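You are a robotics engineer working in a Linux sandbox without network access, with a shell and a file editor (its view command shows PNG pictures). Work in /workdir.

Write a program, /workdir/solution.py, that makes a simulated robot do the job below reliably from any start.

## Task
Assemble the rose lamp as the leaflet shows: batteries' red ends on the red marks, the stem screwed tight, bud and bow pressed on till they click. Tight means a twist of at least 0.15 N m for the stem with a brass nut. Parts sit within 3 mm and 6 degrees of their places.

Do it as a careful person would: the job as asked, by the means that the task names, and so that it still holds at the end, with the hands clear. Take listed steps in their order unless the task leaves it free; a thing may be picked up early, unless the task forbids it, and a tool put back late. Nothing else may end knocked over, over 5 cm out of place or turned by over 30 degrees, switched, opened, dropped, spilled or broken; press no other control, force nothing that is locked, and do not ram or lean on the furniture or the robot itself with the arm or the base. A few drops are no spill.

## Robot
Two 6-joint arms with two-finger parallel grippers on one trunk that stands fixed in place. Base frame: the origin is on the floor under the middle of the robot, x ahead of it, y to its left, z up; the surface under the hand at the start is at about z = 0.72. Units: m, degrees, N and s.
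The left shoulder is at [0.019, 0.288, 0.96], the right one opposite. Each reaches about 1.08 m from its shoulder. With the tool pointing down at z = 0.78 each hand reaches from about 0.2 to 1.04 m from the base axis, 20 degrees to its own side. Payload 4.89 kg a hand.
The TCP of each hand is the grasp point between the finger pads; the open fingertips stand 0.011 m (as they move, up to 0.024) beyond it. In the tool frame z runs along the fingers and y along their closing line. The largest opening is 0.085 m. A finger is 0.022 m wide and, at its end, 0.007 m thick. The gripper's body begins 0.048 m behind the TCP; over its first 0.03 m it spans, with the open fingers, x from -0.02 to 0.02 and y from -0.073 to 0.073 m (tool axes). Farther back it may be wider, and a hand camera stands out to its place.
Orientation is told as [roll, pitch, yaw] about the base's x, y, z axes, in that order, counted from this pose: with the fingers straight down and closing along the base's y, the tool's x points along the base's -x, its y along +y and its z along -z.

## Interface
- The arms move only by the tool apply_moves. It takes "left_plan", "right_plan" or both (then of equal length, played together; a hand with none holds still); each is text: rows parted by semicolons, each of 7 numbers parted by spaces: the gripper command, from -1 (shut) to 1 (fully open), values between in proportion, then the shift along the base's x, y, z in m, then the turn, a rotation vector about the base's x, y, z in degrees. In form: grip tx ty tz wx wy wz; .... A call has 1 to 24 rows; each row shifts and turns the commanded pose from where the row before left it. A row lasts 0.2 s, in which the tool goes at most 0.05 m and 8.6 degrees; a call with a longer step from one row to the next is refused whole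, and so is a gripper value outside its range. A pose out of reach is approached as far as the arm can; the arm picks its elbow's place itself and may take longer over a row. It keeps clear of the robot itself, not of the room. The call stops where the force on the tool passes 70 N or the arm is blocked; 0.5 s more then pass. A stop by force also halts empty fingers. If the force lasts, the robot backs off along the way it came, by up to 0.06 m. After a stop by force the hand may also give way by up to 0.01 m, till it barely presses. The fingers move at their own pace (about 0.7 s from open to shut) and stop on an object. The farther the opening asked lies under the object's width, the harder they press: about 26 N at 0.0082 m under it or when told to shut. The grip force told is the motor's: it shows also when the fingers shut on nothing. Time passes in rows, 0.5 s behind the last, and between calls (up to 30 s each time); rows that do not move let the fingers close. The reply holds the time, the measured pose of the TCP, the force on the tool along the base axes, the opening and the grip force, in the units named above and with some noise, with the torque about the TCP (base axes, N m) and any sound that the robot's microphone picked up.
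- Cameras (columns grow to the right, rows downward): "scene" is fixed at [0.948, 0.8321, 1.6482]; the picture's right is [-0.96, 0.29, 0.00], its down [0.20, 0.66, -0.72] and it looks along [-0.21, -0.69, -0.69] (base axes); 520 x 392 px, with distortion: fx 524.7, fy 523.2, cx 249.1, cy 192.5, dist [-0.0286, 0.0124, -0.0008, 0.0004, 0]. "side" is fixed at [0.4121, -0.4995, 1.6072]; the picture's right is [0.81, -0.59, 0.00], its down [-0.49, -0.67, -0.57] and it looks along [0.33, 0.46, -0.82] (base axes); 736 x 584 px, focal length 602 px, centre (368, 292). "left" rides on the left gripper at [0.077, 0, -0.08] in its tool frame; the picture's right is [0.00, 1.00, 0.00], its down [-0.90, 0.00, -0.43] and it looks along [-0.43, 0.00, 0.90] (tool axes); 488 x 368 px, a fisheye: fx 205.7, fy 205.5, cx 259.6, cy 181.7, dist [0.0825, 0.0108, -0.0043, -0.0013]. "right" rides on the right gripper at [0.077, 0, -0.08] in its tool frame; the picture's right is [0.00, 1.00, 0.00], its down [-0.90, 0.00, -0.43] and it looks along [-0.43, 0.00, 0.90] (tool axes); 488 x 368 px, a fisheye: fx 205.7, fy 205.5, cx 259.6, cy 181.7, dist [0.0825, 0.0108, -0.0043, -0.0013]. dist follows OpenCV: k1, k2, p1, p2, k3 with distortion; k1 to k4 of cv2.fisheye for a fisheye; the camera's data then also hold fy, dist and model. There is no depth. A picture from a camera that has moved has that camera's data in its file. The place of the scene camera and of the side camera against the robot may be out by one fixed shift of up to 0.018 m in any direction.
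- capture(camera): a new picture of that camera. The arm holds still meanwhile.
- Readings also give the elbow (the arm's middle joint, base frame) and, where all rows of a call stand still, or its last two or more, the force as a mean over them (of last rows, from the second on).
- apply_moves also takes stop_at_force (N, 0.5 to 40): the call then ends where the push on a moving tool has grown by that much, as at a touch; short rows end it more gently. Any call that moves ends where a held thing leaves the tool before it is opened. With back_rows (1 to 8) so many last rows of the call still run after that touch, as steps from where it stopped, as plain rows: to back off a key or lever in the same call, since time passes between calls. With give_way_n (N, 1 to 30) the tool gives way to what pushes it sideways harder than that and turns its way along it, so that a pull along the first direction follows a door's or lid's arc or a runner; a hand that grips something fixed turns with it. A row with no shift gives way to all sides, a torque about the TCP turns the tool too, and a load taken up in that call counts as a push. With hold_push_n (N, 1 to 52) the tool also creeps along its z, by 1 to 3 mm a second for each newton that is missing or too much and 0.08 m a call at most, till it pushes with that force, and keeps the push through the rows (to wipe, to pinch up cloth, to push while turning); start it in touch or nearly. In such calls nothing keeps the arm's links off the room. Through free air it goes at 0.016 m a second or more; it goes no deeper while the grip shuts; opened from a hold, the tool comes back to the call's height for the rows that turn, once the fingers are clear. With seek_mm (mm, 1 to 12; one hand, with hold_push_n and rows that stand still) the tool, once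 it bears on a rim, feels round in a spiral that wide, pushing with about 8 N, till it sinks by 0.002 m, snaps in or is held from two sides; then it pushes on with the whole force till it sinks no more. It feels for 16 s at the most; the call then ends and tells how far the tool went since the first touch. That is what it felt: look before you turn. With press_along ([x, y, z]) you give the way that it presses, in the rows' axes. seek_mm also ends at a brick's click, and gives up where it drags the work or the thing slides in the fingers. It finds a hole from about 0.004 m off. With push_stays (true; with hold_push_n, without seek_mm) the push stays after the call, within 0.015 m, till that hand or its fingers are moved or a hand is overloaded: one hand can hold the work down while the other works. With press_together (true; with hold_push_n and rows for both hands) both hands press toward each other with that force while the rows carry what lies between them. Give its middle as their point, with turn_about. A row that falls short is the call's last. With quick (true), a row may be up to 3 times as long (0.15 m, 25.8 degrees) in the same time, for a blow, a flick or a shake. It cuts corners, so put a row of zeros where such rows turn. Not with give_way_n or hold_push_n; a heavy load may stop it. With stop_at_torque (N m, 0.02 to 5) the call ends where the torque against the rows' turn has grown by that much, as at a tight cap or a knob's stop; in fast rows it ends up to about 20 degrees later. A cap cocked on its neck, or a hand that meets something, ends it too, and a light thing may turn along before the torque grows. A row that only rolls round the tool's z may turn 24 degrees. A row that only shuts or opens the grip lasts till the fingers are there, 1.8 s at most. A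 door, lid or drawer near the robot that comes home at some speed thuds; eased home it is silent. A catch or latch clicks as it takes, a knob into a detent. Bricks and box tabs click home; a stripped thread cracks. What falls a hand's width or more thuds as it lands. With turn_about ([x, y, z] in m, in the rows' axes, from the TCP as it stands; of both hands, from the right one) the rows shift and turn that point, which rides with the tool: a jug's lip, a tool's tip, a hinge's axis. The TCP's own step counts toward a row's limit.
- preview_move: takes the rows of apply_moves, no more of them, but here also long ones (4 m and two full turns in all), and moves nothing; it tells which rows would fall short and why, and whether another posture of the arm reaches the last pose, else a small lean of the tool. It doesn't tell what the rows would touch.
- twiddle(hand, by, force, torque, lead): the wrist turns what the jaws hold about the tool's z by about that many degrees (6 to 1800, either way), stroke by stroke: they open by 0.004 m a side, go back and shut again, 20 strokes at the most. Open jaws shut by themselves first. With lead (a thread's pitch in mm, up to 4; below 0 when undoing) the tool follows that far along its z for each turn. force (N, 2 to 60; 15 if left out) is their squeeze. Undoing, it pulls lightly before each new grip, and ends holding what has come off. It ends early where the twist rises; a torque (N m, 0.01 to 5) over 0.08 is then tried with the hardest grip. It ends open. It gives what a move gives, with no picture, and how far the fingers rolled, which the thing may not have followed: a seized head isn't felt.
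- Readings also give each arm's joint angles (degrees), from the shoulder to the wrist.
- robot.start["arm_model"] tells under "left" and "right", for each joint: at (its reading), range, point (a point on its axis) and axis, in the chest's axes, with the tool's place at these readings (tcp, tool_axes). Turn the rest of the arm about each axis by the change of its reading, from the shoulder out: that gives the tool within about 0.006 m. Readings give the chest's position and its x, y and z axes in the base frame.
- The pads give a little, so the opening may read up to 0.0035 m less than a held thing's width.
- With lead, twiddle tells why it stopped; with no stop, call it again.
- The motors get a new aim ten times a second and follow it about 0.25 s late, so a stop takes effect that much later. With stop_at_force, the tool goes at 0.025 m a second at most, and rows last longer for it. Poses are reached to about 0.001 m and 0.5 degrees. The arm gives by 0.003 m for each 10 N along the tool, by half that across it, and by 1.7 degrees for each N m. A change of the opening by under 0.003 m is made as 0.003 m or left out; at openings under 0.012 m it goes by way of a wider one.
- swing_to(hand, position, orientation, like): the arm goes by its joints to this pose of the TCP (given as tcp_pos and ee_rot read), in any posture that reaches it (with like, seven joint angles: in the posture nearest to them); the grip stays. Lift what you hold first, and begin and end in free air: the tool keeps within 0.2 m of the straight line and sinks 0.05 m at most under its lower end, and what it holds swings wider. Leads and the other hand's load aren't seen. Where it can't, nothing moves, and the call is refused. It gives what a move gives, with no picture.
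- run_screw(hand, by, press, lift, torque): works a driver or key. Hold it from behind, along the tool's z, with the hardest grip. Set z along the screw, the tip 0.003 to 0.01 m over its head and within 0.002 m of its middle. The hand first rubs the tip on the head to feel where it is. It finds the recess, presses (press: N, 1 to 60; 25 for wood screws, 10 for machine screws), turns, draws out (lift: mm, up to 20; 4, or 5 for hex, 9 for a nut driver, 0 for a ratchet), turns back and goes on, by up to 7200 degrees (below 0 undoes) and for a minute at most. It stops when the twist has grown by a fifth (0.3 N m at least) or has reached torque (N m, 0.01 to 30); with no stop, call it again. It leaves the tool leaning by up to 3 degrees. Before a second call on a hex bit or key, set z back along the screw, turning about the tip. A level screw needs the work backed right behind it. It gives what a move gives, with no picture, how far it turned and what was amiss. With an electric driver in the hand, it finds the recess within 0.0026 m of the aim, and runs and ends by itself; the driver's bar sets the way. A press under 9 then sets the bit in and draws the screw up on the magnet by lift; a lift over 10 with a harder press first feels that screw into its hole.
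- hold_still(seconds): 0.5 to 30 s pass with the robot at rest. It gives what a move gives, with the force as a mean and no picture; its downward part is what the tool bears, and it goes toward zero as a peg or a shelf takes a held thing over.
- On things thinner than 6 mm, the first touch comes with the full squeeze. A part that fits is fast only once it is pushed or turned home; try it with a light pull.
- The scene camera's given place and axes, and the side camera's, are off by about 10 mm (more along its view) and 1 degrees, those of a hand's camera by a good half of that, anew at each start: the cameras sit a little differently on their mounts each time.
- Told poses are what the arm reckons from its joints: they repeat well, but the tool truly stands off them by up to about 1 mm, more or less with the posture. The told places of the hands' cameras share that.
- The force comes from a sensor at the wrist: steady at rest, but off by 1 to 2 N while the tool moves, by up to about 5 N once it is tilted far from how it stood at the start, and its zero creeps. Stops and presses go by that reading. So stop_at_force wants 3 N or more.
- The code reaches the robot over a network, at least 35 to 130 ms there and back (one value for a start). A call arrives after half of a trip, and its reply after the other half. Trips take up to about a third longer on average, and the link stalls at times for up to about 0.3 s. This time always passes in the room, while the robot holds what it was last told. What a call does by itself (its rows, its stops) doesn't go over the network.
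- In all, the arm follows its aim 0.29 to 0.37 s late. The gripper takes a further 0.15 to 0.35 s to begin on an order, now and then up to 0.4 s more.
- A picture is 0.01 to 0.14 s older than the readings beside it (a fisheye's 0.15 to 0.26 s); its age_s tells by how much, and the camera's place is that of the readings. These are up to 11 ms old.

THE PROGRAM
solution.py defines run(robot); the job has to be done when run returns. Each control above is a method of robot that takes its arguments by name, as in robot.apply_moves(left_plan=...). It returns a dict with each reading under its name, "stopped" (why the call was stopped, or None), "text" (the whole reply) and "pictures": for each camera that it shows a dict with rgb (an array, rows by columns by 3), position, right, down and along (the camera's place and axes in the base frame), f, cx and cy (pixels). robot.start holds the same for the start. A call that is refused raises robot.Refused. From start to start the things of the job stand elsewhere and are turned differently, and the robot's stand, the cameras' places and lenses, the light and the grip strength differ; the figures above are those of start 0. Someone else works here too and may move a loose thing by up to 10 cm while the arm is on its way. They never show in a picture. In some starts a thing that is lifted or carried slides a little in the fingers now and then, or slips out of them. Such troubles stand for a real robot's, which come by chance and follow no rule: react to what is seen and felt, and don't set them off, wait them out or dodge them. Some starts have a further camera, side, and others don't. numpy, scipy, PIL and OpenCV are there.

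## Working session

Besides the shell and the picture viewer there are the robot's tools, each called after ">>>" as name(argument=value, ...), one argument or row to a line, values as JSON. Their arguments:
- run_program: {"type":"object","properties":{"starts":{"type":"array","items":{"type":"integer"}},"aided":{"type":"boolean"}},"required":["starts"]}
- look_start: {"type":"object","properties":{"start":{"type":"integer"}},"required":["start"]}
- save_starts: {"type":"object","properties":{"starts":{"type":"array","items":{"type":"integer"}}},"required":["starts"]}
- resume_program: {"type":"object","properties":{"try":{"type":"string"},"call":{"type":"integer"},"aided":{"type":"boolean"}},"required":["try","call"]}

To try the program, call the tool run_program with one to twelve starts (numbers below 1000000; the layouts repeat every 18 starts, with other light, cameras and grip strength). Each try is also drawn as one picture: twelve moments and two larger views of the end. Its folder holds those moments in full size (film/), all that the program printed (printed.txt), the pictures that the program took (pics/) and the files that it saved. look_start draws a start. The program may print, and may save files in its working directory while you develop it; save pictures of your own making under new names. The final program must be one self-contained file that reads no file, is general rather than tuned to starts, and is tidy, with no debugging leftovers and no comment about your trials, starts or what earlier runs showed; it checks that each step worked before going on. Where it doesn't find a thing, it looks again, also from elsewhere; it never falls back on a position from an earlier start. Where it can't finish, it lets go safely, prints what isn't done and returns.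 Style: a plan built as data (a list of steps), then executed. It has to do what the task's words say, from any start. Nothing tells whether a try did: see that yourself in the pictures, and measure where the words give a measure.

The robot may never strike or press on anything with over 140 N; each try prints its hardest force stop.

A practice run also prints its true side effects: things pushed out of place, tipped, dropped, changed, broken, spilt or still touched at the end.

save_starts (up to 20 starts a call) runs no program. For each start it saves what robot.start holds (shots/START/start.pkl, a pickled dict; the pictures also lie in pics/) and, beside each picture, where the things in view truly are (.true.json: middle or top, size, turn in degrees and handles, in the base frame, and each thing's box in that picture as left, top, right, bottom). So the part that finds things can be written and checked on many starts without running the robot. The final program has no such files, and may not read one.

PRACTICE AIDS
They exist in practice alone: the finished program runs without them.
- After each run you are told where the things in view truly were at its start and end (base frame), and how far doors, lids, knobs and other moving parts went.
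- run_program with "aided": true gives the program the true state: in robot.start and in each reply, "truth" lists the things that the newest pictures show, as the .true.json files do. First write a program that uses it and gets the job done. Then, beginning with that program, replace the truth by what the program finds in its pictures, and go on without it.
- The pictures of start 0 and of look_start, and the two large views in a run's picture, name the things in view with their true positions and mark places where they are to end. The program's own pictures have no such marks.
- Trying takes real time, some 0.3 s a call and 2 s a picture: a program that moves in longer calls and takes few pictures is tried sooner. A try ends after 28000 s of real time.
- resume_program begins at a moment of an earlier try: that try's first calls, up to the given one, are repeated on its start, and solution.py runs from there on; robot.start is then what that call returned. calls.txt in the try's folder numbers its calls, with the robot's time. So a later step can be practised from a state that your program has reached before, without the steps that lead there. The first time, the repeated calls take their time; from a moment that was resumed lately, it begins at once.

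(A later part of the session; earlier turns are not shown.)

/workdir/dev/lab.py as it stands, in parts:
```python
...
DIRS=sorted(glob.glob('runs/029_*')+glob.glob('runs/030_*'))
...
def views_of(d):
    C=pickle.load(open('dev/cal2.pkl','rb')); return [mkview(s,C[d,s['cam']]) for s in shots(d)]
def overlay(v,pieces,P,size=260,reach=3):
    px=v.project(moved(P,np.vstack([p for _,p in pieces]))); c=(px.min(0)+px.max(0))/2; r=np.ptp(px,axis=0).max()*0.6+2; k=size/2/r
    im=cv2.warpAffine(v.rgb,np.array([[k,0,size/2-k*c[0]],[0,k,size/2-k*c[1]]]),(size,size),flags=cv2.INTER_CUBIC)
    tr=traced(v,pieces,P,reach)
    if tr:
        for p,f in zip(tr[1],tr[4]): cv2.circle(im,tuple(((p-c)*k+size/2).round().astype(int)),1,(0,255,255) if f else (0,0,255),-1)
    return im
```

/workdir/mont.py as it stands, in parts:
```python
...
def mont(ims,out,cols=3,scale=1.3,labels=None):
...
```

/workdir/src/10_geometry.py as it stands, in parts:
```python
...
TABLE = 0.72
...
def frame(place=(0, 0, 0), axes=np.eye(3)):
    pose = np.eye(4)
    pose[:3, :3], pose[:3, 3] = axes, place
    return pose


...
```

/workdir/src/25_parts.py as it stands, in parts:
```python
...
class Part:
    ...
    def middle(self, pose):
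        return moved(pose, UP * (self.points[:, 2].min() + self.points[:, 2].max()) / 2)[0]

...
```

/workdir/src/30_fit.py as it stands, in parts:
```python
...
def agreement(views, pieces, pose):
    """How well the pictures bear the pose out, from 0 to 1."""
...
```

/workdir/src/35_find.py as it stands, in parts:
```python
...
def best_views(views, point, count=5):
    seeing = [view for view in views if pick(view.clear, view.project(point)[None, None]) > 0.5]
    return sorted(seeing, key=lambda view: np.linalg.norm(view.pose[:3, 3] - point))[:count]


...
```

```bash
cd /workdir && cat dev/lab.py dev/data.py dev/rec.py dev/collect.py dev/t_find.py; cat /tmp/a.py; cat py; ls dev runs
```

```text
from data import *
import glob as _g, time, os
for _f in sorted(_g.glob('/workdir/src/*.py')): exec(compile(open(_f).read(),_f,'exec'))
DIRS=sorted(glob.glob('runs/029_*')+glob.glob('runs/030_*'))
def tool_of(r,h): return frame(r[h+'_tcp_pos'],Rotation.from_euler('xyz',r[h+'_ee_rot'],degrees=True).as_matrix()@DOWN)
def mkview(s,corr=np.eye(4)):
    v=View(s['pic'],tool_of(s['read'],s['cam']),s['read'][s['cam']+'_opening'],corr); v.s=s; return v
def views_of(d):
    C=pickle.load(open('dev/cal2.pkl','rb')); return [mkview(s,C[d,s['cam']]) for s in shots(d)]
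def overlay(v,pieces,P,size=260,reach=3):
    px=v.project(moved(P,np.vstack([p for _,p in pieces]))); c=(px.min(0)+px.max(0))/2; r=np.ptp(px,axis=0).max()*0.6+2; k=size/2/r
    im=cv2.warpAffine(v.rgb,np.array([[k,0,size/2-k*c[0]],[0,k,size/2-k*c[1]]]),(size,size),flags=cv2.INTER_CUBIC)
    tr=traced(v,pieces,P,reach)
    if tr:
        for p,f in zip(tr[1],tr[4]): cv2.circle(im,tuple(((p-c)*k+size/2).round().astype(int)),1,(0,255,255) if f else (0,0,255),-1)
    return im
import pickle,glob,sys,numpy as np
sys.path[:0]=['/workdir','/workdir/dev']
from mont import mont
np.set_printoptions(precision=3,suppress=True,linewidth=170)
def log(d):
    out=[]
    with open(d+'/log.pkl','rb') as f:
        while True:
            try: out.append(pickle.load(f))
            except Exception: return out
def shots(d):
    last={}; S=[]
    for i,(name,k,r,tag) in enumerate(log(d)):
        if name=='capture':
            tt=r.get('truth') or []; tt=tt['things'] if isinstance(tt,dict) else tt
            S.append(dict(n=i,cam=k['camera'],pic=r['pictures'][k['camera']],read=dict(last),tag=tag,truth=tt))
        else: last.update({a:b for a,b in r.items() if a.startswith(('left_','right_'))})
    return S
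import pickle as _pickle, time as _time, traceback as _tb, sys as _sys
class _Recorder:
    def __init__(s, robot):
        s._r = robot; s.start = robot.start; s.Refused = robot.Refused
        s.f = open('log.pkl', 'wb'); s.n = 0; s.truth = {}; s.tag = ''
        s._log('start', {}, robot.start)
    def _log(s, name, k, r):
        r = dict(r)
        if name == 'start': r['pictures'] = {}
        _pickle.dump((name, k, r, s.tag), s.f); s.f.flush()
        tt = r.get('truth') or []
        tt = tt['things'] if isinstance(tt, dict) else tt
        new = {}
        for t in tt: new.setdefault(t['name'], []).append(t)
        if name in ('start', 'capture'): s.truth.update(new)
        extra = [x[:170] for x in r['text'].split('\n') if not x.startswith(('left_', 'right_', 'chest', 'time', 'taken')) and 'joints allow' not in x and 'changed by as much' not in x and 'stops so far' not in x]
        if extra and name != 'start': print('  >>', s.n, r.get('time'), extra)
    def __getattr__(s, name):
        def call(**k):
            r = getattr(s._r, name)(**k); s.n += 1; s._log(name, k, r); return r
        return call
def run(robot):
    robot=_Recorder(robot); last=dict(robot.start); g={'left':1,'right':1}
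    def pose(h): return frame(last[h+'_tcp_pos'],Rotation.from_euler('xyz',last[h+'_ee_rot'],degrees=True).as_matrix()@DOWN)
    def go(h,*goals):
        a=pose(h); rows=[]
        for goal in goals:
            for b in sweep(h,a,within_reach(h,goal)):
                d=b[:3,3]-a[:3,3]; w=turn_between(a,b); n=int(max(np.linalg.norm(d)/0.049,np.linalg.norm(w)/8.5))+1
                rows+=[[g[h],*(d/n),*(w/n)]]*n; a=b
        rows+=[[g[h],0,0,0,0,0,0]]*3
        for i in range(0,len(rows),24):
            last.update(robot.apply_moves(**{h+'_plan':';'.join(' '.join('%.5f'%x for x in r) for r in rows[i:i+24])}))
    def P(h,x,y,z,spin=0,pitch=0):
        m=MIRROR[h][1]; return frame((x,y*m,z),turn(UP*spin*m)@turn([0,pitch,0])@DOWN)
    def park(h): go(h,shifted(pose(h),UP*(1.0-pose(h)[2,3])),P(h,0.42,-0.5,1.0))
    def cap(h,tag): robot.tag=tag; robot.capture(camera=h); robot.tag=''
    park('right'); park('left'); done=[]
    for h in ('right','left'):
        for (x,y,spin,pitch,w) in ((0.62,-0.42,0,10,0.085),(0.88,-0.38,-30,15,0.085),(0.76,-0.22,60,10,0.06),(0.82,-0.06,10,5,0.03),(0.66,-0.1,-30,0,0.06),(0.62,0.14,20,0,0.085)):
            g[h]=w/0.0425-1; go(h,P(h,x,y,0.96,spin,pitch)); cap(h,'survey')
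        tall=[t['centre'] for n in robot.truth for t in robot.truth[n] if 'post' in n]
        for n in list(robot.truth):
            if not any(k in n for k in ('battery','cover','brass','sleeve','calyx','petal','bud','bow','dome','lamp base')): continue
            for t in list(robot.truth[n]):
                c=np.array(t['centre']); z=0.83 if 'dome' not in n else 0.96
                if any(np.linalg.norm(c-d)<0.005 for d in done): continue
                obst=np.array(tall+([robot.truth['clear dome'][0]['centre']] if 'dome' not in n else []))
                for spin in (0,45,-45,90,-90,135):
                    T=P(h,0,0,0,spin+20); T[:3,3]=[*c[:2],z]
                    Ts=[T@frame((dx,dy,0)) for dx,dy in ((0,0),(-0.075,0.055),(-0.075,-0.055))]
                    Tr=[within_reach(h,x) for x in Ts]
                    if gap(Ts[0],Tr[0])>(0.0 if h=='right' else 0.05): break
                    pts=moved(np.array(Tr),np.array([[0,0,0],[0.05,0,0],[0,0.03,0],[0,-0.03,0.]])).reshape(-1,3)
                    if np.linalg.norm(pts[:,None,:2]-obst[None,:,:2],axis=-1).min()<0.115 or pts[:,0].max()>tall[0][0]+0.175: continue
                    go(h,shifted(pose(h),UP*(0.96-pose(h)[2,3])),shifted(Tr[0],UP*(0.96-z)),Tr[0]); cap(h,n)
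                    for x in Tr[1:]: go(h,x); cap(h,n)
                    done.append(c); break
        park(h)
from lab import *
import lab
TN={'base':'lamp base','first battery':'battery','second battery':'battery','stem':'brass','red cup':'red petal','pink cup':'pink petal'}
for d in DIRS[int(sys.argv[1])::2]:
    V=[v for v in views_of(d) if v.s['tag']=='survey']; allowed=np.ones(GROUND.shape[:2],bool); t0=time.time(); out=[]
    for part in KIT:
        DBG2.clear(); P=find(V,part,allowed); T=[t for v in V for t in v.s['truth'] if TN.get(part.name,part.name) in t['name']]
        mv='' if len({tuple(np.round(t['centre'],2)) for t in T})==1+('batt' in part.name) else '(moved)'
        if P is None: out.append(f'\n   !!{part.name}{mv} none {T[0]["centre"]} {sorted([x[:4] for x in DBG2],key=lambda x:-x[2])[:1]}'.replace('np.float64','').replace('np.float32','')); continue
        c=part.middle(P); t=min(T,key=lambda t:np.linalg.norm(t['centre'][:2]-c[:2])); e=np.linalg.norm(t['centre'][:2]-c[:2])/MM
        allowed&=np.linalg.norm(GROUND[...,:2]-c[:2],axis=-1)>(0.06 if part is BASE else 0.012)
        a=max(x[2] for x in DBG2); bad=e>3.5 or abs(tilt(P)-t['tilt'])>12 and 'batt' not in part.name
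        out.append(f'{part.name[:4]} {a:.2f}' if not bad else f'\n   !!{part.name}{mv} a={a:.2f} e={e:.0f} tilt {tilt(P):.0f}/{t["tilt"]} at {c}')
    print(d[-2:],round(time.time()-t0),*out,flush=True)
from lab import *
ims=[]
for d in DIRS[int(sys.argv[1])::2]:
    V=[v for v in views_of(d) if v.s['tag']=='survey']; allowed=np.ones(GROUND.shape[:2],bool); T=Table(); out=[]
    for part in KIT:
        DBG2.clear(); P=find(V,part,allowed)
        if part in (DOME,BUD):
            t=[t for v in V for t in v.s['truth'] if part.name in t['name']][0]
            out+=[part.name,max([x[1:3] for x in DBG2]+[(0,0)],key=lambda x:x[1]),None if P is None else ((part.middle(P)-t['centre'])/MM).round(1)]
        if P is None: continue
        T.places[part]=P; allowed&=~around(part.middle(P),0.06 if part is BASE else 0.012)
    t0=time.time(); T.chart(V); print(d[-2:],str(out).replace('np.float64','').replace('np.float32',''),round(time.time()-t0,1))
    pickle.dump(({p.name:v for p,v in T.places.items()},T.fixtures,T.top,T.bare),open('/tmp/T'+d[-2:],'wb'))
    cv2.imwrite('/tmp/h%s.png'%d[-2:],cv2.applyColorMap((np.sqrt((T.heights()-TABLE).clip(0)/0.3)*255).astype(np.uint8),cv2.COLORMAP_TURBO)//np.where(T.top,1,2)[...,None].astype(np.uint8))
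#!/bin/bash
PYTHONPATH=$PYTHONPATH:/workdir/dev:/workdir exec python "$@"
dev:
cal.py
cal2.pkl
collect.py
data.py
e1.py
e10.py
e11.py
e12.py
e13.py
e14.py
e15.py
e16.py
e17.py
e18.py
e19.py
e2.py
e20.py
e21.py
e22.py
e23.py
e24.py
e3.py
e4.py
e5.py
e6.py
e7.py
e8.py
e9.py
kin.py
lab.py
lib0.py
poses.pkl
rec.py
refcal.pkl
refcal.py
shapes.py
shapes2.py
t_cal.py
t_find.py
t_ov.py

runs:
002_start13
003_start2
004_start2
005_start2
006_start2
007_start2
008_start2
009_start2
010_start2
011_start2
012_start2
013_start2
014_start2
015_start2
016_start2
017_start2
018_start2
019_start2
020_start2
021_start2
022_start2
023_start2
024_start2
025_start2
026_start2
027_start2
028_start2
029_start18
029_start19
029_start21
029_start27
030_start20
030_start22
030_start23
030_start24
030_start25
030_start26
030_start30
030_start34
031_start30
```

View /workdir/start0/pics/000_side.png

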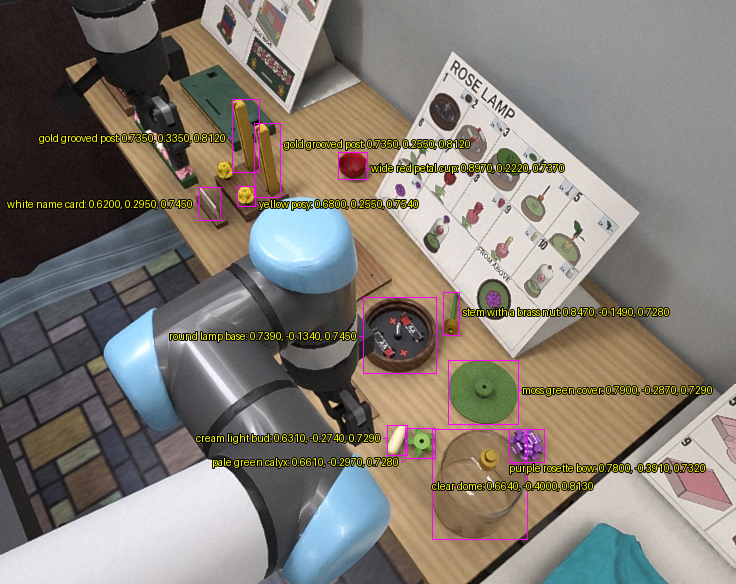

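```bash
cd /workdir && export OMP_NUM_THREADS=1 && cat > /tmp/b.py <<'E'
from lab import *
ims=[];labs=[]
for d in DIRS[0:12:2]:
    V=[v for v in views_of(d) if v.s['tag']=='survey']
    t=[t for v in V for t in v.s['truth'] if 'dome' in t['name']][0]
    P=frame([*t['centre'][:2],TABLE])
    ch=best_views(V,DOME.middle(P))
    print(d,t['centre'],t.get('size'),agreement(ch,DOME.pieces,P),agreement(ch,DOME.pieces[:2],P),agreement(ch,DOME.pieces[2:],P))
    for v in ch[:4]: ims.append(overlay(v,DOME.pieces,P,300)); labs.append(d[-2:])
mont(ims,'v/a.png',6,1,labs)
E
./py /tmp/b.py; cat mont.py
```

```text
runs/029_start18 [0.664, -0.4, 0.813] [0.107, 0.107, 0.186] 0.14881267405551957 0.6070623586883102 0.05423969726157584
runs/029_start21 [0.729, -0.273, 0.813] [0.107, 0.107, 0.186] 0.20940291780076278 0.6984983605826877 0.08904163940917366
runs/030_start20 [0.669, -0.295, 0.813] [0.107, 0.107, 0.186] 0.1590946321984121 0.47111228084111134 0.102095724844401
runs/030_start23 [0.61, -0.29, 0.813] [0.107, 0.107, 0.186] 0.23239396708286972 0.6406301400101404 0.08410976897853281
runs/030_start25 [0.699, -0.357, 0.813] [0.107, 0.107, 0.186] 0.20438296547060633 0.7504302901047734 0.047604183653196665
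runs/030_start30 [0.774, -0.466, 0.813] [0.107, 0.107, 0.186] 0.14675847094247343 0.42000546593096966 0.10051581310830321
import sys,pickle,numpy as np,cv2
def mont(ims,out,cols=3,scale=1.3,labels=None):
    ims=[cv2.resize(np.ascontiguousarray(i),None,fx=scale,fy=scale,interpolation=cv2.INTER_CUBIC if scale>1 else cv2.INTER_AREA) for i in ims]
    h=max(i.shape[0] for i in ims); w=max(i.shape[1] for i in ims)
    cols=min(cols,len(ims))
    W=np.zeros((h*((len(ims)+cols-1)//cols),w*cols,3),np.uint8)
    for k,i in enumerate(ims):
        if i.ndim==2: i=np.dstack([i]*3)
        if labels: cv2.putText(i,str(labels[k]),(3,14),0,0.5,(255,255,0),1)
        W[k//cols*h:k//cols*h+i.shape[0],k%cols*w:k%cols*w+i.shape[1]]=i
    cv2.imwrite(out,W[...,::-1])
```

View /workdir/v/a.png

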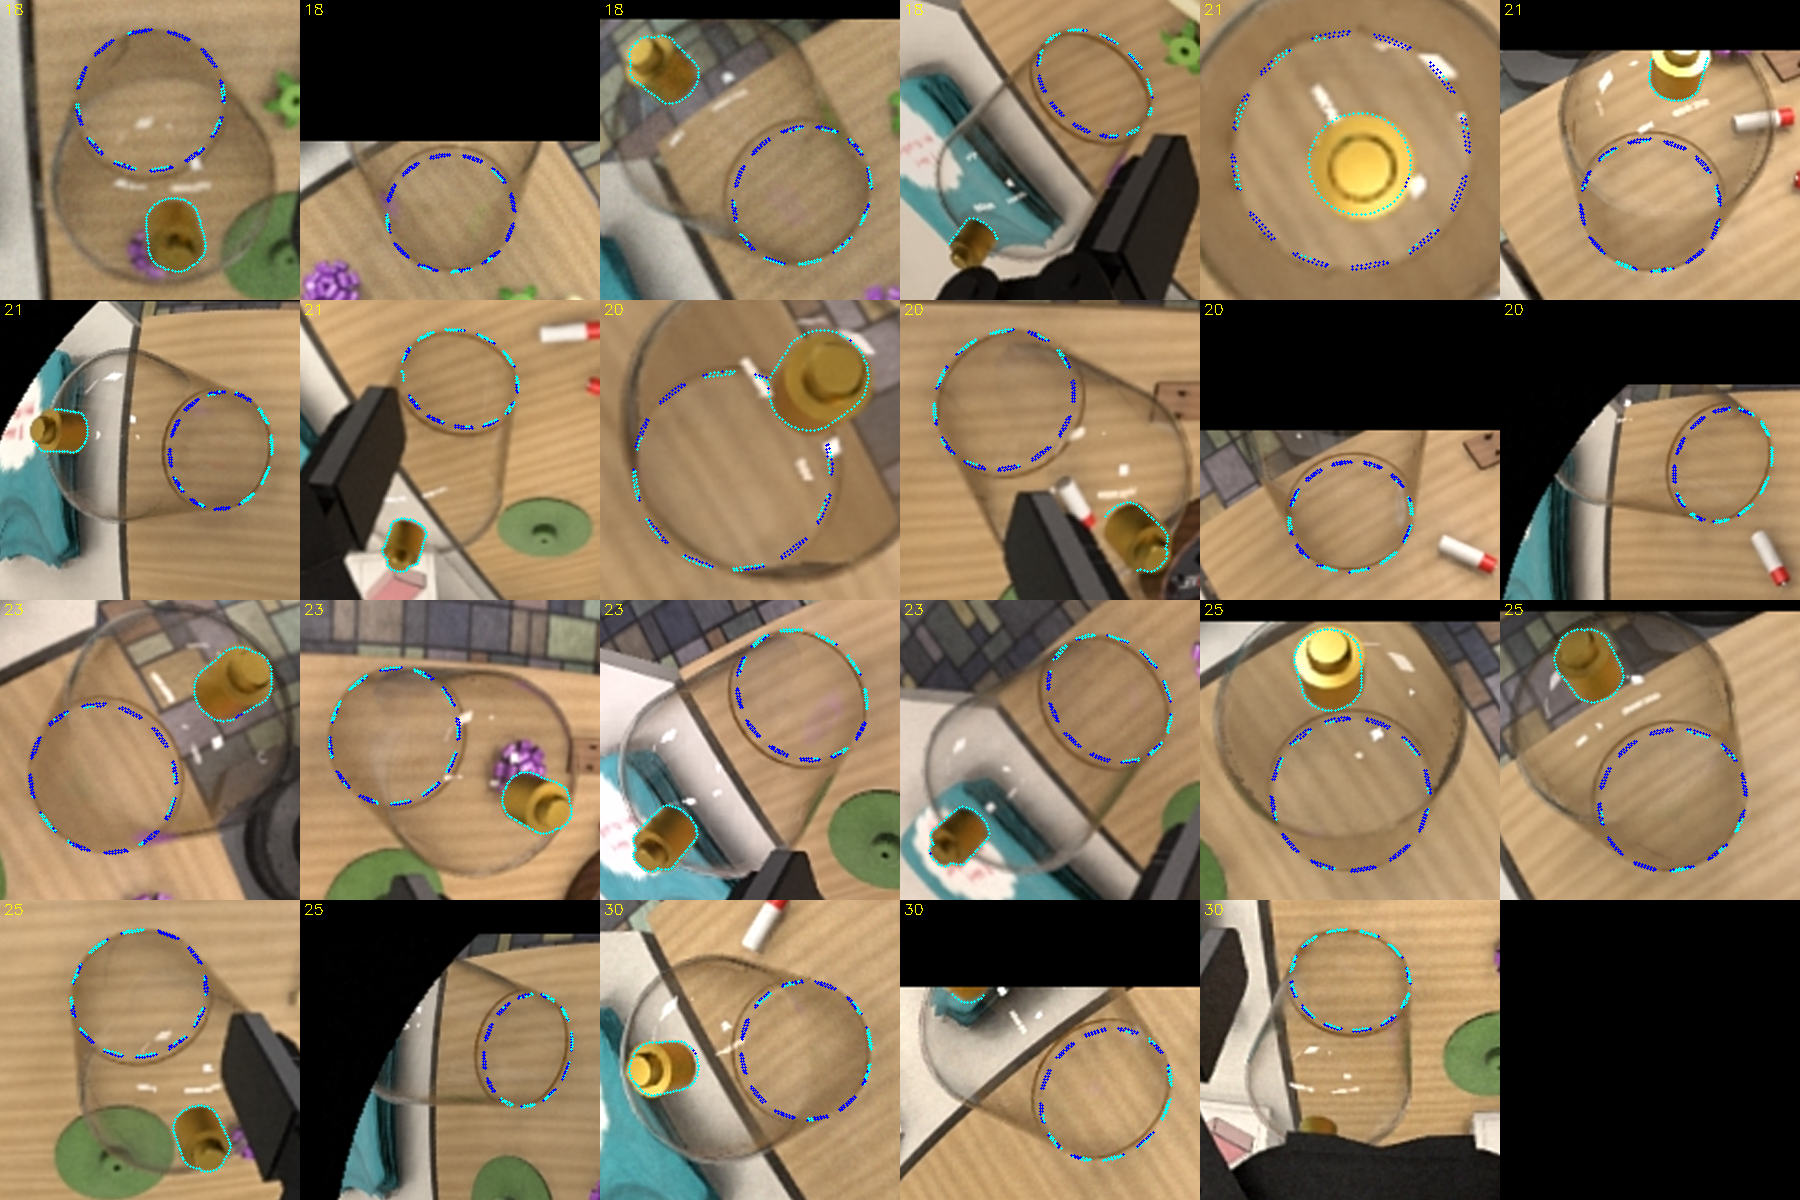

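```bash
cd /workdir && export OMP_NUM_THREADS=1 && ls shots shots/0 shots/0/pics; cat > /tmp/b.py <<'E'
from lab import *
import json
for s in range(18):
    T={}
    for f in glob.glob(f'shots/{s}/pics/*.true.json'):
        j=json.load(open(f)); j=j['things'] if isinstance(j,dict) else j
        for t in j: T[t['name'],round(t['centre'][0],2),round(t['centre'][1],2)]=t
    out=[]
    for key in ('lamp base','dome','cover','batt','brass','sleeve','calyx','red petal','pink petal','bud','bow'):
        for (n,_,_),t in T.items():
            if key in n:
                c=np.array(t['centre']); r=np.hypot(c[0]-.06,c[1]+.42); l=np.hypot(c[0]-.06,c[1]-.42)
                if key in('lamp base','dome'): out.append(f'{key[-4:]} {c[0]:.2f},{c[1]:.2f} R{r:.3f} L{l:.3f}')
                elif r>0.9: out.append(f'{key[:4]}({c[0]:.2f},{c[1]:.2f} R{r:.2f} L{l:.2f})')
    print(s,*out)
E
./py /tmp/b.py
```

```text
shots:
0
1
10
11
12
13
14
15
16
17
2
3
4
5
6
7
8
9

shots/0:
pics
start.pkl

shots/0/pics:
000_left.json
000_left.png
000_left.true.json
000_right.json
000_right.png
000_right.true.json
000_scene.json
000_scene.png
000_scene.true.json
000_side.json
000_side.png
000_side.true.json
0 base 0.74,-0.13 R0.737 L0.876 dome 0.66,-0.40 R0.604 L1.018 red (0.90,0.22 R1.05 L0.86)
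1 base 0.78,-0.03 R0.819 L0.849 dome 0.71,-0.29 R0.667 L0.965 batt(0.89,-0.01 R0.93 L0.94) bras(0.66,0.26 R0.90 L0.62) caly(0.82,0.11 R0.93 L0.82) red (1.00,0.33 R1.20 L0.95) pink(0.79,0.22 R0.97 L0.76)
2 base 0.82,-0.09 R0.828 L0.911 dome 0.71,-0.35 R0.652 L1.009 bras(0.84,0.24 R1.02 L0.80) pink(0.90,0.14 R1.01 L0.88)
3 base 0.82,-0.01 R0.864 L0.873 dome 0.73,-0.27 R0.685 L0.963 bras(0.66,0.28 R0.93 L0.62) red (0.77,0.16 R0.92 L0.76) pink(0.88,0.18 R1.01 L0.85) bud(0.87,0.35 R1.12 L0.81)
4 base 0.83,-0.08 R0.841 L0.920 dome 0.74,-0.30 R0.694 L0.997 batt(0.95,-0.09 R0.95 L1.02) slee(0.84,0.10 R0.94 L0.84) red (0.93,0.24 R1.10 L0.89)
5 base 0.76,-0.03 R0.804 L0.836 dome 0.61,-0.29 R0.565 L0.898 batt(0.84,0.08 R0.93 L0.85) red (0.94,0.32 R1.15 L0.88) bud(0.83,0.21 R1.00 L0.80)
6 base 0.75,-0.00 R0.808 L0.809 dome 0.65,-0.29 R0.606 L0.927 red (0.89,0.31 R1.10 L0.83) pink(0.80,0.32 R1.05 L0.75) bud(0.82,0.12 R0.94 L0.82)
7 base 0.84,-0.13 R0.832 L0.957 dome 0.70,-0.36 R0.642 L1.006 caly(0.86,0.06 R0.94 L0.88)
8 base 0.77,-0.05 R0.801 L0.851 dome 0.73,-0.28 R0.683 L0.973 bras(0.89,-0.02 R0.92 L0.94) pink(0.76,0.14 R0.90 L0.76)
9 base 0.77,-0.21 R0.735 L0.946 dome 0.62,-0.45 R0.564 L1.032 pink(0.79,0.21 R0.97 L0.76)
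10 base 0.84,-0.15 R0.824 L0.962 dome 0.68,-0.38 R0.625 L1.015 bras(0.89,0.18 R1.02 L0.86) slee(0.88,0.09 R0.96 L0.88)
11 base 0.88,-0.10 R0.881 L0.972 dome 0.76,-0.32 R0.704 L1.014 bras(0.89,0.28 R1.08 L0.84) red (0.88,0.15 R1.00 L0.86) bud(0.76,0.22 R0.95 L0.73)
12 base 0.80,-0.19 R0.775 L0.959 dome 0.77,-0.47 R0.715 L1.138 slee(0.93,0.17 R1.04 L0.90)
13 base 0.79,-0.12 R0.786 L0.904 dome 0.70,-0.33 R0.646 L0.984 batt(0.89,0.12 R0.99 L0.88) batt(0.89,-0.00 R0.92 L0.93) bras(0.82,0.10 R0.92 L0.83) bud(0.88,0.04 R0.94 L0.91)
14 base 0.77,-0.09 R0.780 L0.870 dome 0.70,-0.37 R0.640 L1.013 bras(0.92,0.24 R1.09 L0.88) red (0.87,0.07 R0.94 L0.89) bud(0.80,0.18 R0.96 L0.78)
15 base 0.74,-0.16 R0.733 L0.898 dome 0.65,-0.40 R0.592 L1.009 bras(0.91,0.22 R1.06 L0.87) red (0.84,0.20 R0.99 L0.81)
16 base 0.75,0.07 R0.849 L0.776 dome 0.68,-0.20 R0.653 L0.877 batt(0.59,0.38 R0.96 L0.54) slee(0.90,0.41 R1.18 L0.84) caly(0.78,0.36 R1.06 L0.72) pink(0.70,0.39 R1.03 L0.64) bud(0.83,0.27 R1.04 L0.78)
17 base 0.76,-0.16 R0.747 L0.906 dome 0.67,-0.35 R0.615 L0.985 red (0.84,0.26 R1.04 L0.79)
```

```bash
cd /workdir && cat dev/lib0.py | head -70; for i in 9 14 22 24; do echo "--- e$i"; cat dev/e$i.py; done; grep -h -i "heard" runs/02*/printed.txt | cut -c1-200 | head -8; grep -h -i "rolled" runs/01*/printed.txt | cut -c1-300 | head -8
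```

```text
import numpy as np, cv2, pickle, time
from scipy.spatial.transform import Rotation as Rot
DOWN=np.diag([-1.,1.,-1.])
def rv(v): return Rot.from_rotvec(np.asarray(v,float),degrees=True).as_matrix()
def Rz(a): return rv([0,0,a])
def Ry(a): return rv([0,a,0])
def Rx(a): return rv([a,0,0])
def logR(R): return Rot.from_matrix(R).as_rotvec(degrees=True)
class Bot:
    def __init__(s,robot):
        s.r=robot; s.last=robot.start; s.g={h:s.last[h+'_opening']/0.0425-1 for h in('left','right')}
        for h in s.g:
            s.g[h]=min(1,s.g[h])
            if s.last[h+'_finger_force']>5: s.g[h]=-1
        s.shots=[]; s.T={}; s.note(robot.start)
    def note(s,r):
        s.last={**s.last,**r}
        open('texts.txt','a').write(r['text']+'\n'+str([k for k in r if not k.startswith(('left','right'))])+'\n=====\n')
        extra=[x[:400] for x in r['text'].split('\n') if not x.startswith(('left_','right_','chest','time','taken')) and 'joints allow' not in x and 'changed by as much' not in x and 'stops so far' not in x]
        if extra: print('  >>',r.get('time'),str(extra)[:330])
        if r.get('truth'):
            tt=r['truth']; tt=tt['things'] if isinstance(tt,dict) else tt
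            new={}
            for t in tt: new.setdefault(t['name'],[]).append(t)
            s.T.update(new)
        return r
    def tr(s,key):
        return [t for n in s.T if key in n for t in s.T[n]]
    def ptr(s,*keys):
        for k in keys:
            for t in s.tr(k): print('   TRUE',t['name'],t['centre'],t['yaw'],t['tilt'],t['foot_top_z'])
    def pose(s,h):
        return np.array(s.last[h+'_tcp_pos']), Rot.from_euler('xyz',s.last[h+'_ee_rot'],degrees=True).as_matrix()@DOWN
    def show(s,h,tag=''):
        l=s.last
        extra=[x for x in l['text'].split('\n') if not x.startswith(('left_','right_','chest','time')) and 'joints allow' not in x and 'changed by as much' not in x and 'stops so far' not in x]
        print(tag,'t',l['time'],h,l[h+'_tcp_pos'],l[h+'_ee_rot'],'F',l[h+'_ft_force'],'M',l[h+'_moment'],'op',l[h+'_opening'],l[h+'_finger_force'])
    def rows(s,h,rows,**k):
        txt='; '.join(' '.join('%.5f'%x for x in r) for r in rows)
        return s.note(s.r.apply_moves(**{h+'_plan':txt},**k))
    def go(s,h,p=None,R=None,step=0.045,turn=8,still=0,**k):
        p0,R0=s.pose(h)
        p=p0 if p is None else np.array(p,float); R=R0 if R is None else R
        w=logR(R@R0.T); d=p-p0
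        n=max(1,int(np.ceil(max(np.linalg.norm(d)/step,np.linalg.norm(w)/turn))))
        rows=[[s.g[h],*(d/n),*(w/n)]]*n+[[s.g[h],0,0,0,0,0,0]]*still
        for i in range(0,len(rows),24):
            r=s.rows(h,rows[i:i+24],**k)
            if r['stopped']: break
        return r
    def by(s,h,d,**k): return s.go(h,s.pose(h)[0]+d,**k)
    def grip(s,h,w):
        s.g[h]=float(np.clip(w/0.0425-1,-1,1))
        return s.rows(h,[[s.g[h],0,0,0,0,0,0]])
    def cap(s,cam,tag=''):
        r=s.note(s.r.capture(camera=cam))
        s.shots.append(dict(tag=tag,cam=cam,pic=r['pictures'][cam],read={k:v for k,v in s.last.items() if k not in('pictures','arm_model')}))
        return r
    def save(s): pickle.dump(s.shots,open('shots.pkl','wb'))
CAMP=np.array([0.077,0,-0.08]); CAMZ=np.array([-0.4293,0,0.9031])
def look(b,h,target,dist,R,tag=''):
    p=np.array(target)-R@CAMZ*dist-R@CAMP
    b.go(h,p,R,still=3); b.show(h,tag); b.cap(h,tag)
def wrap(a): return (a+180)%360-180
np.set_printoptions(suppress=True,precision=3,linewidth=200)
def sidelook(b,h,c,tag,yaws=(20,),z=0.82):
    for yaw in yaws:
        R=Rz(yaw)@Ry(-55)@DOWN; p=np.array([*c[:2],z])-R@CAMZ*0.16-R@CAMP
        b.go(h,p+[0,0,0.1],R); b.go(h,p,R,still=3); b.cap(h,tag+' side'); b.go(h,p+[0,0,0.1],R)
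def toplook(b,h,c,tag,yaw,d=0.12):
--- e9
def run(robot):
  b=Bot(robot); h='right'
  try:
    c=np.array([0.8183,-0.0858,0.770])
    b.grip(h,0.04); b.by(h,[0,0,0.08]); R=Rz(20)@Ry(-28)@DOWN
    p=c-R[:,2]*0.019
    b.go(h,p+[0,0,0.1],R); b.go(h,p+[0,0,0.03],R); b.go(h,p,R,step=0.003,stop_at_force=5); b.show(h,'at'); b.cap(h,'at'); b.cap('side')
    def ft():
        F=np.array(b.last['right_ft_force']); return F,np.array(b.last['right_moment'])+np.cross(b.pose(h)[0]-c,F)
    b.note(robot.hold_still(seconds=1)); F0,M0=ft()
    b.grip(h,0); b.show(h,'grip')
    b.rows(h,[[-1,0,0,-0.004,0,0,0]]+[[-1,0,0,0,0,0,0]]*3); b.show(h,'press')
    for i in range(16):
        b.rows(h,[[-1,0,0,0,0,0,-2]]*2+[[-1,0,0,0,0,0,0]]*5,turn_about=list(c-b.pose(h)[0])); F,M=ft()
        b.cap(h); print(i,np.round(F-F0,1),np.round(M-M0,2),round((M-M0)@b.pose(h)[1][:,2],2),b.last['right_ee_rot'],b.tr('brass')[0]['yaw'],b.tr('lamp base')[0]['yaw'],b.last['right_tcp_pos'][2])
  finally:
    b.save()
--- e14
def run(robot):
  b=Bot(robot); h='right'
  try:
    b.by(h,[0,0,0.14]); b.grip(h,0.085); L=np.array([0.8168,-0.0862])
    for key,c,foot,yaw,w,tip in (('sleeve',(0.797,0.04,0.747),0.73,-20,0.035,0.010),('calyx',(0.628,-0.048,0.728),0.72,0,0.065,0.002),('red petal',(0.739,0.145,0.747),0.73,0,0.08,0.012)):
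        toplook(b,h,c,key,yaw)
        R=Rz(yaw)@DOWN; b.grip(h,w); z=foot+tip+0.0243
        b.go(h,[*c[:2],z+0.05],R,still=2); b.go(h,[*c[:2],z],R,step=0.005,stop_at_force=4); brief(b,h,'down'); b.cap(h,'down')
        b.grip(h,0); brief(b,h,'grip'); b.go(h,[*c[:2],0.93],R,still=3); b.cap(h,'up'); b.ptr(key)
        b.go(h,[*L,0.93],R); b.go(h,[*L,0.85+tip+0.0243],R,still=3); b.cap(h,'over'); b.ptr(key); brief(b,h,'over')
        b.go(h,[*L,0.8],R,step=0.004,stop_at_force=4); brief(b,h,'seat'); b.cap(h,'seat'); b.ptr(key)
        b.grip(h,w); b.go(h,[*L,0.93],R); b.grip(h,0.085); b.cap(h,'left'); b.ptr(key)
        sidelook(b,h,L,key)
  finally:
    b.save()
--- e22
def run(robot):
  b=Bot(robot); h='right'; R=DOWN
  try:
    L=np.array([0.8172,-0.0870]); c=np.array([0.797,-0.307]); key='dome'
    b.grip(h,0.04); z=0.884+0.0243
    b.go(h,[*c,z+0.04],R,still=3); b.cap(h,'above'); b.go(h,[*c,z],R,step=0.005,stop_at_force=4); b.grip(h,0); brief(b,h,'grip')
    b.go(h,[*c,z+0.19],R,still=3); b.cap(h,'up'); brief(b,h,'up'); b.ptr(key)
    b.go(h,[*L,z+0.19],R,still=3); b.cap(h,'over'); b.ptr(key); b.go(h,[*L,z+0.04],R,step=0.02,still=3); b.cap(h,'low'); b.ptr(key)
    b.go(h,[*L,z],R,step=0.002,stop_at_force=4); brief(b,h,'seat'); b.cap(h,'seat'); b.ptr(key); b.grip(h,0.04); b.by(h,[0,0,0.04],still=3); b.cap(h,'left'); b.ptr(key,'lamp base')
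    c=np.array([0.902,-0.3522]); key='bow'; R=Rz(-80+0)@DOWN; z=0.723+0.0235; b.grip(h,0.07)
    b.go(h,[*c,1.0],R); b.go(h,[*c,z+0.04],R,still=3); b.go(h,[*c,z],R,step=0.005,stop_at_force=4); b.grip(h,0); brief(b,h,'grip'); b.go(h,[*c,1.0],R,still=3); b.cap(h,'up'); b.ptr(key)
    R=DOWN; L=np.array(b.tr('dome')[0]['centre'][:2]); top=b.tr('dome')[0]['foot_top_z'][1]
    b.go(h,[*L,1.0],R); b.go(h,[*L,top+0.032],R,still=3); b.cap(h,'over'); b.ptr(key)
  finally:
    b.save()
--- e24
def run(robot):
  b=Bot(robot); h='right'; key='bow'; R=DOWN
  try:
    L=np.array([0.818,-0.087]); z=0.933+0.0265
    for d in ((-5,0),(-6,0),(-3,-1),(-3,-2),(-3,-3),(-3,3),(-3,0)):
        p=L+np.array(d)/1000
        b.go(h,[*p,z+0.004],R,still=2); b.go(h,[*p,z-0.01],R,step=0.001,stop_at_force=3); brief(b,h,str(d))
        if d!=(-3,0): b.go(h,[*p,z+0.004],R)
    b.cap(h); b.ptr(key,'dome','lamp base')
    b.grip(h,0.06); b.go(h,[*L,1.0],R); b.cap(h); b.ptr(key); b.grip(h,0); b.go(h,[*L,0.96],R,step=0.003,stop_at_force=3); brief(b,h,'top')
    for f in (8,14,20,26,32,40):
        b.rows(h,[[-1,0,0,0,0,0,0]]*8,hold_push_n=f); brief(b,h,'push')
    b.rows(h,[[-1,0,0,0.04,0,0,0]]); b.grip(h,0.06); b.cap(h); b.ptr(key,'dome'); brief(b,h,'up')
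    b.by(h,[0,0,0.05]); b.go(h,[0.6,-0.2,1.05]); b.grip(h,0.085); sidelook(b,h,L-[0.05,0.02],'end',z=0.92)
  finally:
    b.save()
  >> 719.8 ['heard: snap']
  >> 723.8 ['heard: pop']
  >> 731.0 ['heard: snap']
  >> 905.2 ['heard: thud']
  >> 865.5 ['heard: snap']
  >> 279.4 ['fingers rolled: 720.0', 'strokes: 6']
  >> 331.1 ['fingers rolled: 720.0', 'strokes: 6']
  >> 382.5 ['fingers rolled: 720.0', 'strokes: 6']
  >> 412.3 ['fingers rolled: 161.0', 'strokes: 4', 'stopped: it turns too hard, or the strokes slip, at about 0.09 N m']
  >> 438.9 ['fingers rolled: 123.0', 'strokes: 4', 'stopped: it turns too hard, or the strokes slip, at about 0.10 N m']
```

```bash
cd /workdir && grep -h -B22 -A3 "heard: snap" runs/02*/texts.txt | head -32 | cut -c1-260; grep -h "^stopped" runs/*/texts.txt | sed 's/[0-9.]\+/N/g' | sort | uniq -c | cut -c1-400; cat dev/e12.py dev/e19.py; cat runs/028_start2/printed.txt | cut -c1-170 | tail -30
```

```text
time: 719.8
left_tcp_pos: [0.5002, 0.2993, 1.0009]
left_ee_rot: [-0.2, -0.1, 0.3]
left_ft_force: [-0.8, -1.0, -1.4]
left_mean force: [-0.75, -0.8, -1.36]
left_moment: [0.13, -0.11, 0.01]
left_opening: 0.0347
left_finger_force: 0.1
left_joint angles: [-1.8, -4.0, 0.0, 115.1, 111.2, 89.8, -1.6]
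left_elbow: [0.031, 0.412, 1.384]
right_tcp_pos: [0.8228, -0.0873, 0.8894]
right_ee_rot: [0.1, -0.8, -0.1]
right_ft_force: [-3.3, -1.4, 18.5]
right_mean force: [-2.87, -1.32, 18.4]
right_moment: [-0.07, 0.12, 0.02]
right_opening: 0.0179
right_finger_force: 27.0
right_joint angles: [14.3, 52.4, 0.0, 50.9, 104.1, 90.1, 14.4]
right_elbow: [0.385, -0.33, 1.219]
right joints allow a turn about the tool's z of: [160.0, -190.0]
chest position: [-0.0003, -0.0, 0.96]
chest axes: [[1.0, 0.0, 0.0006], [0.0, 1.0, 0.0], [-0.0006, 0.0, 1.0]]
heard: snap
['stopped', 'text', 'time', 'chest position', 'chest axes', 'heard', 'truth', 'pictures']
=====
taken
--
time: 731.0
left_tcp_pos: [0.5, 0.2993, 1.001]
left_ee_rot: [-0.2, -0.1, 0.3]
left_ft_force: [-1.2, -0.6, -1.4]
left_mean force: [-1.33, -0.68, -1.36]
      1 stopped in row N (right hand): it sank and bears again, or is held from two sides; the commanded pose is now the measured one
     24 stopped in row N (right hand): the force on the tool changed by as much as was asked; the commanded pose now lies on the row's line, as far along as the tool got
np.set_printoptions(suppress=True,precision=3,linewidth=200)
def run(robot):
  b=Bot(robot); h='right'
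  try:
    b.cap(h); b.ptr('brass','lamp base')
    c=np.array([0.8186,-0.0858,0.7725]); R=Rz(20)@DOWN
    def ft(n=1):
        o=[]
        for _ in range(n):
            b.note(robot.hold_still(seconds=0.5)); F=np.array(b.last['right_ft_force']); o.append([*F,*(b.last['right_moment']+np.cross(b.pose(h)[0]-c,F))])
        return np.array(o)
    b.grip(h,0.034)
    for dx in (-24,-20,-16,-12,-6,6,12,16,20,24):
        p=c-R[:,0]*dx/1000
        b.go(h,[*p[:2],0.802],R,still=2); r=b.by(h,[0,0,-0.018],step=0.001,stop_at_force=3); print(dx,b.last['right_tcp_pos'][2],bool(r['stopped']),end=' | ')
        b.go(h,[*p[:2],0.802],R)
    print()
    for k in range(3):
      R=Rz(30)@Ry(-15)@DOWN; up=np.sign(R[2,0])
      p=c-R[:,2]*0.023+R[:,0]*up*0.004
      b.go(h,p+[0,0,0.006],R,still=2); F0=ft(12).mean(0)
      b.by(h,[0,0,-0.012],step=0.001,stop_at_force=3); b.show(h,'touch'); print('planned',p)
      b.rows(h,[[b.g[h],0,0,-0.002,0,0,0]]*5+[[b.g[h],0,0,0,0,0,0]]*2); b.show(h,'press')
      b.grip(h,0); b.show(h,'grip'); b.cap(h); b.cap('side')
      for i in range(3):
        b.rows(h,[[-1,0,0,0,0,0,-3]]*4,turn_about=list(c-b.pose(h)[0])); F=ft(8)-F0
        b.cap(h); print(i,F.mean(0),F[:,5].round(2),b.last['right_ee_rot'][2],b.tr('brass')[0]['yaw']-b.tr('lamp base')[0]['yaw'],b.last['right_opening'])
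      b.grip(h,0.034); b.rows(h,[[b.g[h],0,0,0.014,0,0,0]]+[[b.g[h],0,0,0,0,0,0]]*2)
  finally:
    b.save()
def run(robot):
  b=Bot(robot); h='right'; key='bud'; R=DOWN
  try:
    L=np.array([0.8175,-0.0862])
    for d in ((0,0),(0.5,0),(0,-0.5),(1,0),(2,0)):
        p=L+np.array(d)/1000
        b.go(h,[*p,0.902],R,still=2); b.cap(h); b.ptr(key); b.go(h,[*p,0.89],R,step=0.001,stop_at_force=3); brief(b,h,str(d)); b.cap(h); b.ptr(key)
        if d==(1,0):
          for i in range(12):
            b.rows(h,[[-1,0,0,-0.0015,0,0,0]]+[[-1,0,0,0,0,0,0]]*2); brief(b,h,'push')
          b.cap(h); b.ptr(key); break
        b.by(h,[0,0,0.008])
  finally:
    b.save()
(-5, 0) [0.8135, -0.0869, 0.9585] F [0.6, -0.2, 0.9] op 0.0461 27.1
(-6, 0) [0.8115, -0.087, 0.9591] F [0.8, -0.6, 1.1] op 0.0461 27.2
(-3, -1) [0.815, -0.0878, 0.9535] F [1.4, -0.2, 1.1] op 0.0461 26.7
(-3, -2) [0.8153, -0.0888, 0.9535] F [0.6, -0.4, 1.4] op 0.0461 26.4
(-3, -3) [0.8143, -0.0896, 0.9577] F [0.7, 0.0, 0.4] op 0.0461 26.9
(-3, 3) [0.8155, -0.0842, 0.9591] F [0.0, -0.4, 0.5] op 0.0461 26.8
(-3, 0) [0.8153, -0.0876, 0.9534] F [0.9, -0.8, 1.2] op 0.0461 26.7
   TRUE purple rosette bow [0.817, -0.088, 0.94] 0.0 0 [0.927, 0.952]
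   TRUE clear dome [0.817, -0.088, 0.84] 157.0 0 [0.747, 0.933]
   TRUE round lamp base [0.817, -0.087, 0.745] -128.0 0 [0.72, 0.77]
   TRUE purple rosette bow [0.817, -0.088, 0.94] 0.0 0 [0.927, 0.952]
  >> 865.5 ['heard: snap']
top [0.8177, -0.0867, 0.9755] F [-0.1, 0.1, 0.7] op 0.0 21.8
push [0.8178, -0.0867, 0.975] F [-0.7, -1.2, 9.0] op 0.0 17.0
push [0.8178, -0.0867, 0.975] F [-1.3, -1.3, 13.9] op 0.0 17.2
push [0.8178, -0.0867, 0.975] F [-1.9, -1.2, 19.1] op 0.0 16.8
push [0.8176, -0.0868, 0.975] F [-2.0, -1.9, 25.9] op 0.0 16.9
push [0.8177, -0.0868, 0.975] F [-2.6, -1.6, 32.5] op 0.0 17.1
push [0.8178, -0.0867, 0.975] F [-3.2, -2.2, 39.5] op 0.0 16.4
   TRUE purple rosette bow [0.818, -0.088, 0.939] 0.0 0 [0.926, 0.951]
   TRUE clear dome [0.818, -0.088, 0.84] 157.0 0 [0.747, 0.933]
up [0.8176, -0.0869, 0.9912] F [0.7, -0.6, 0.2] op 0.06 0.0
```

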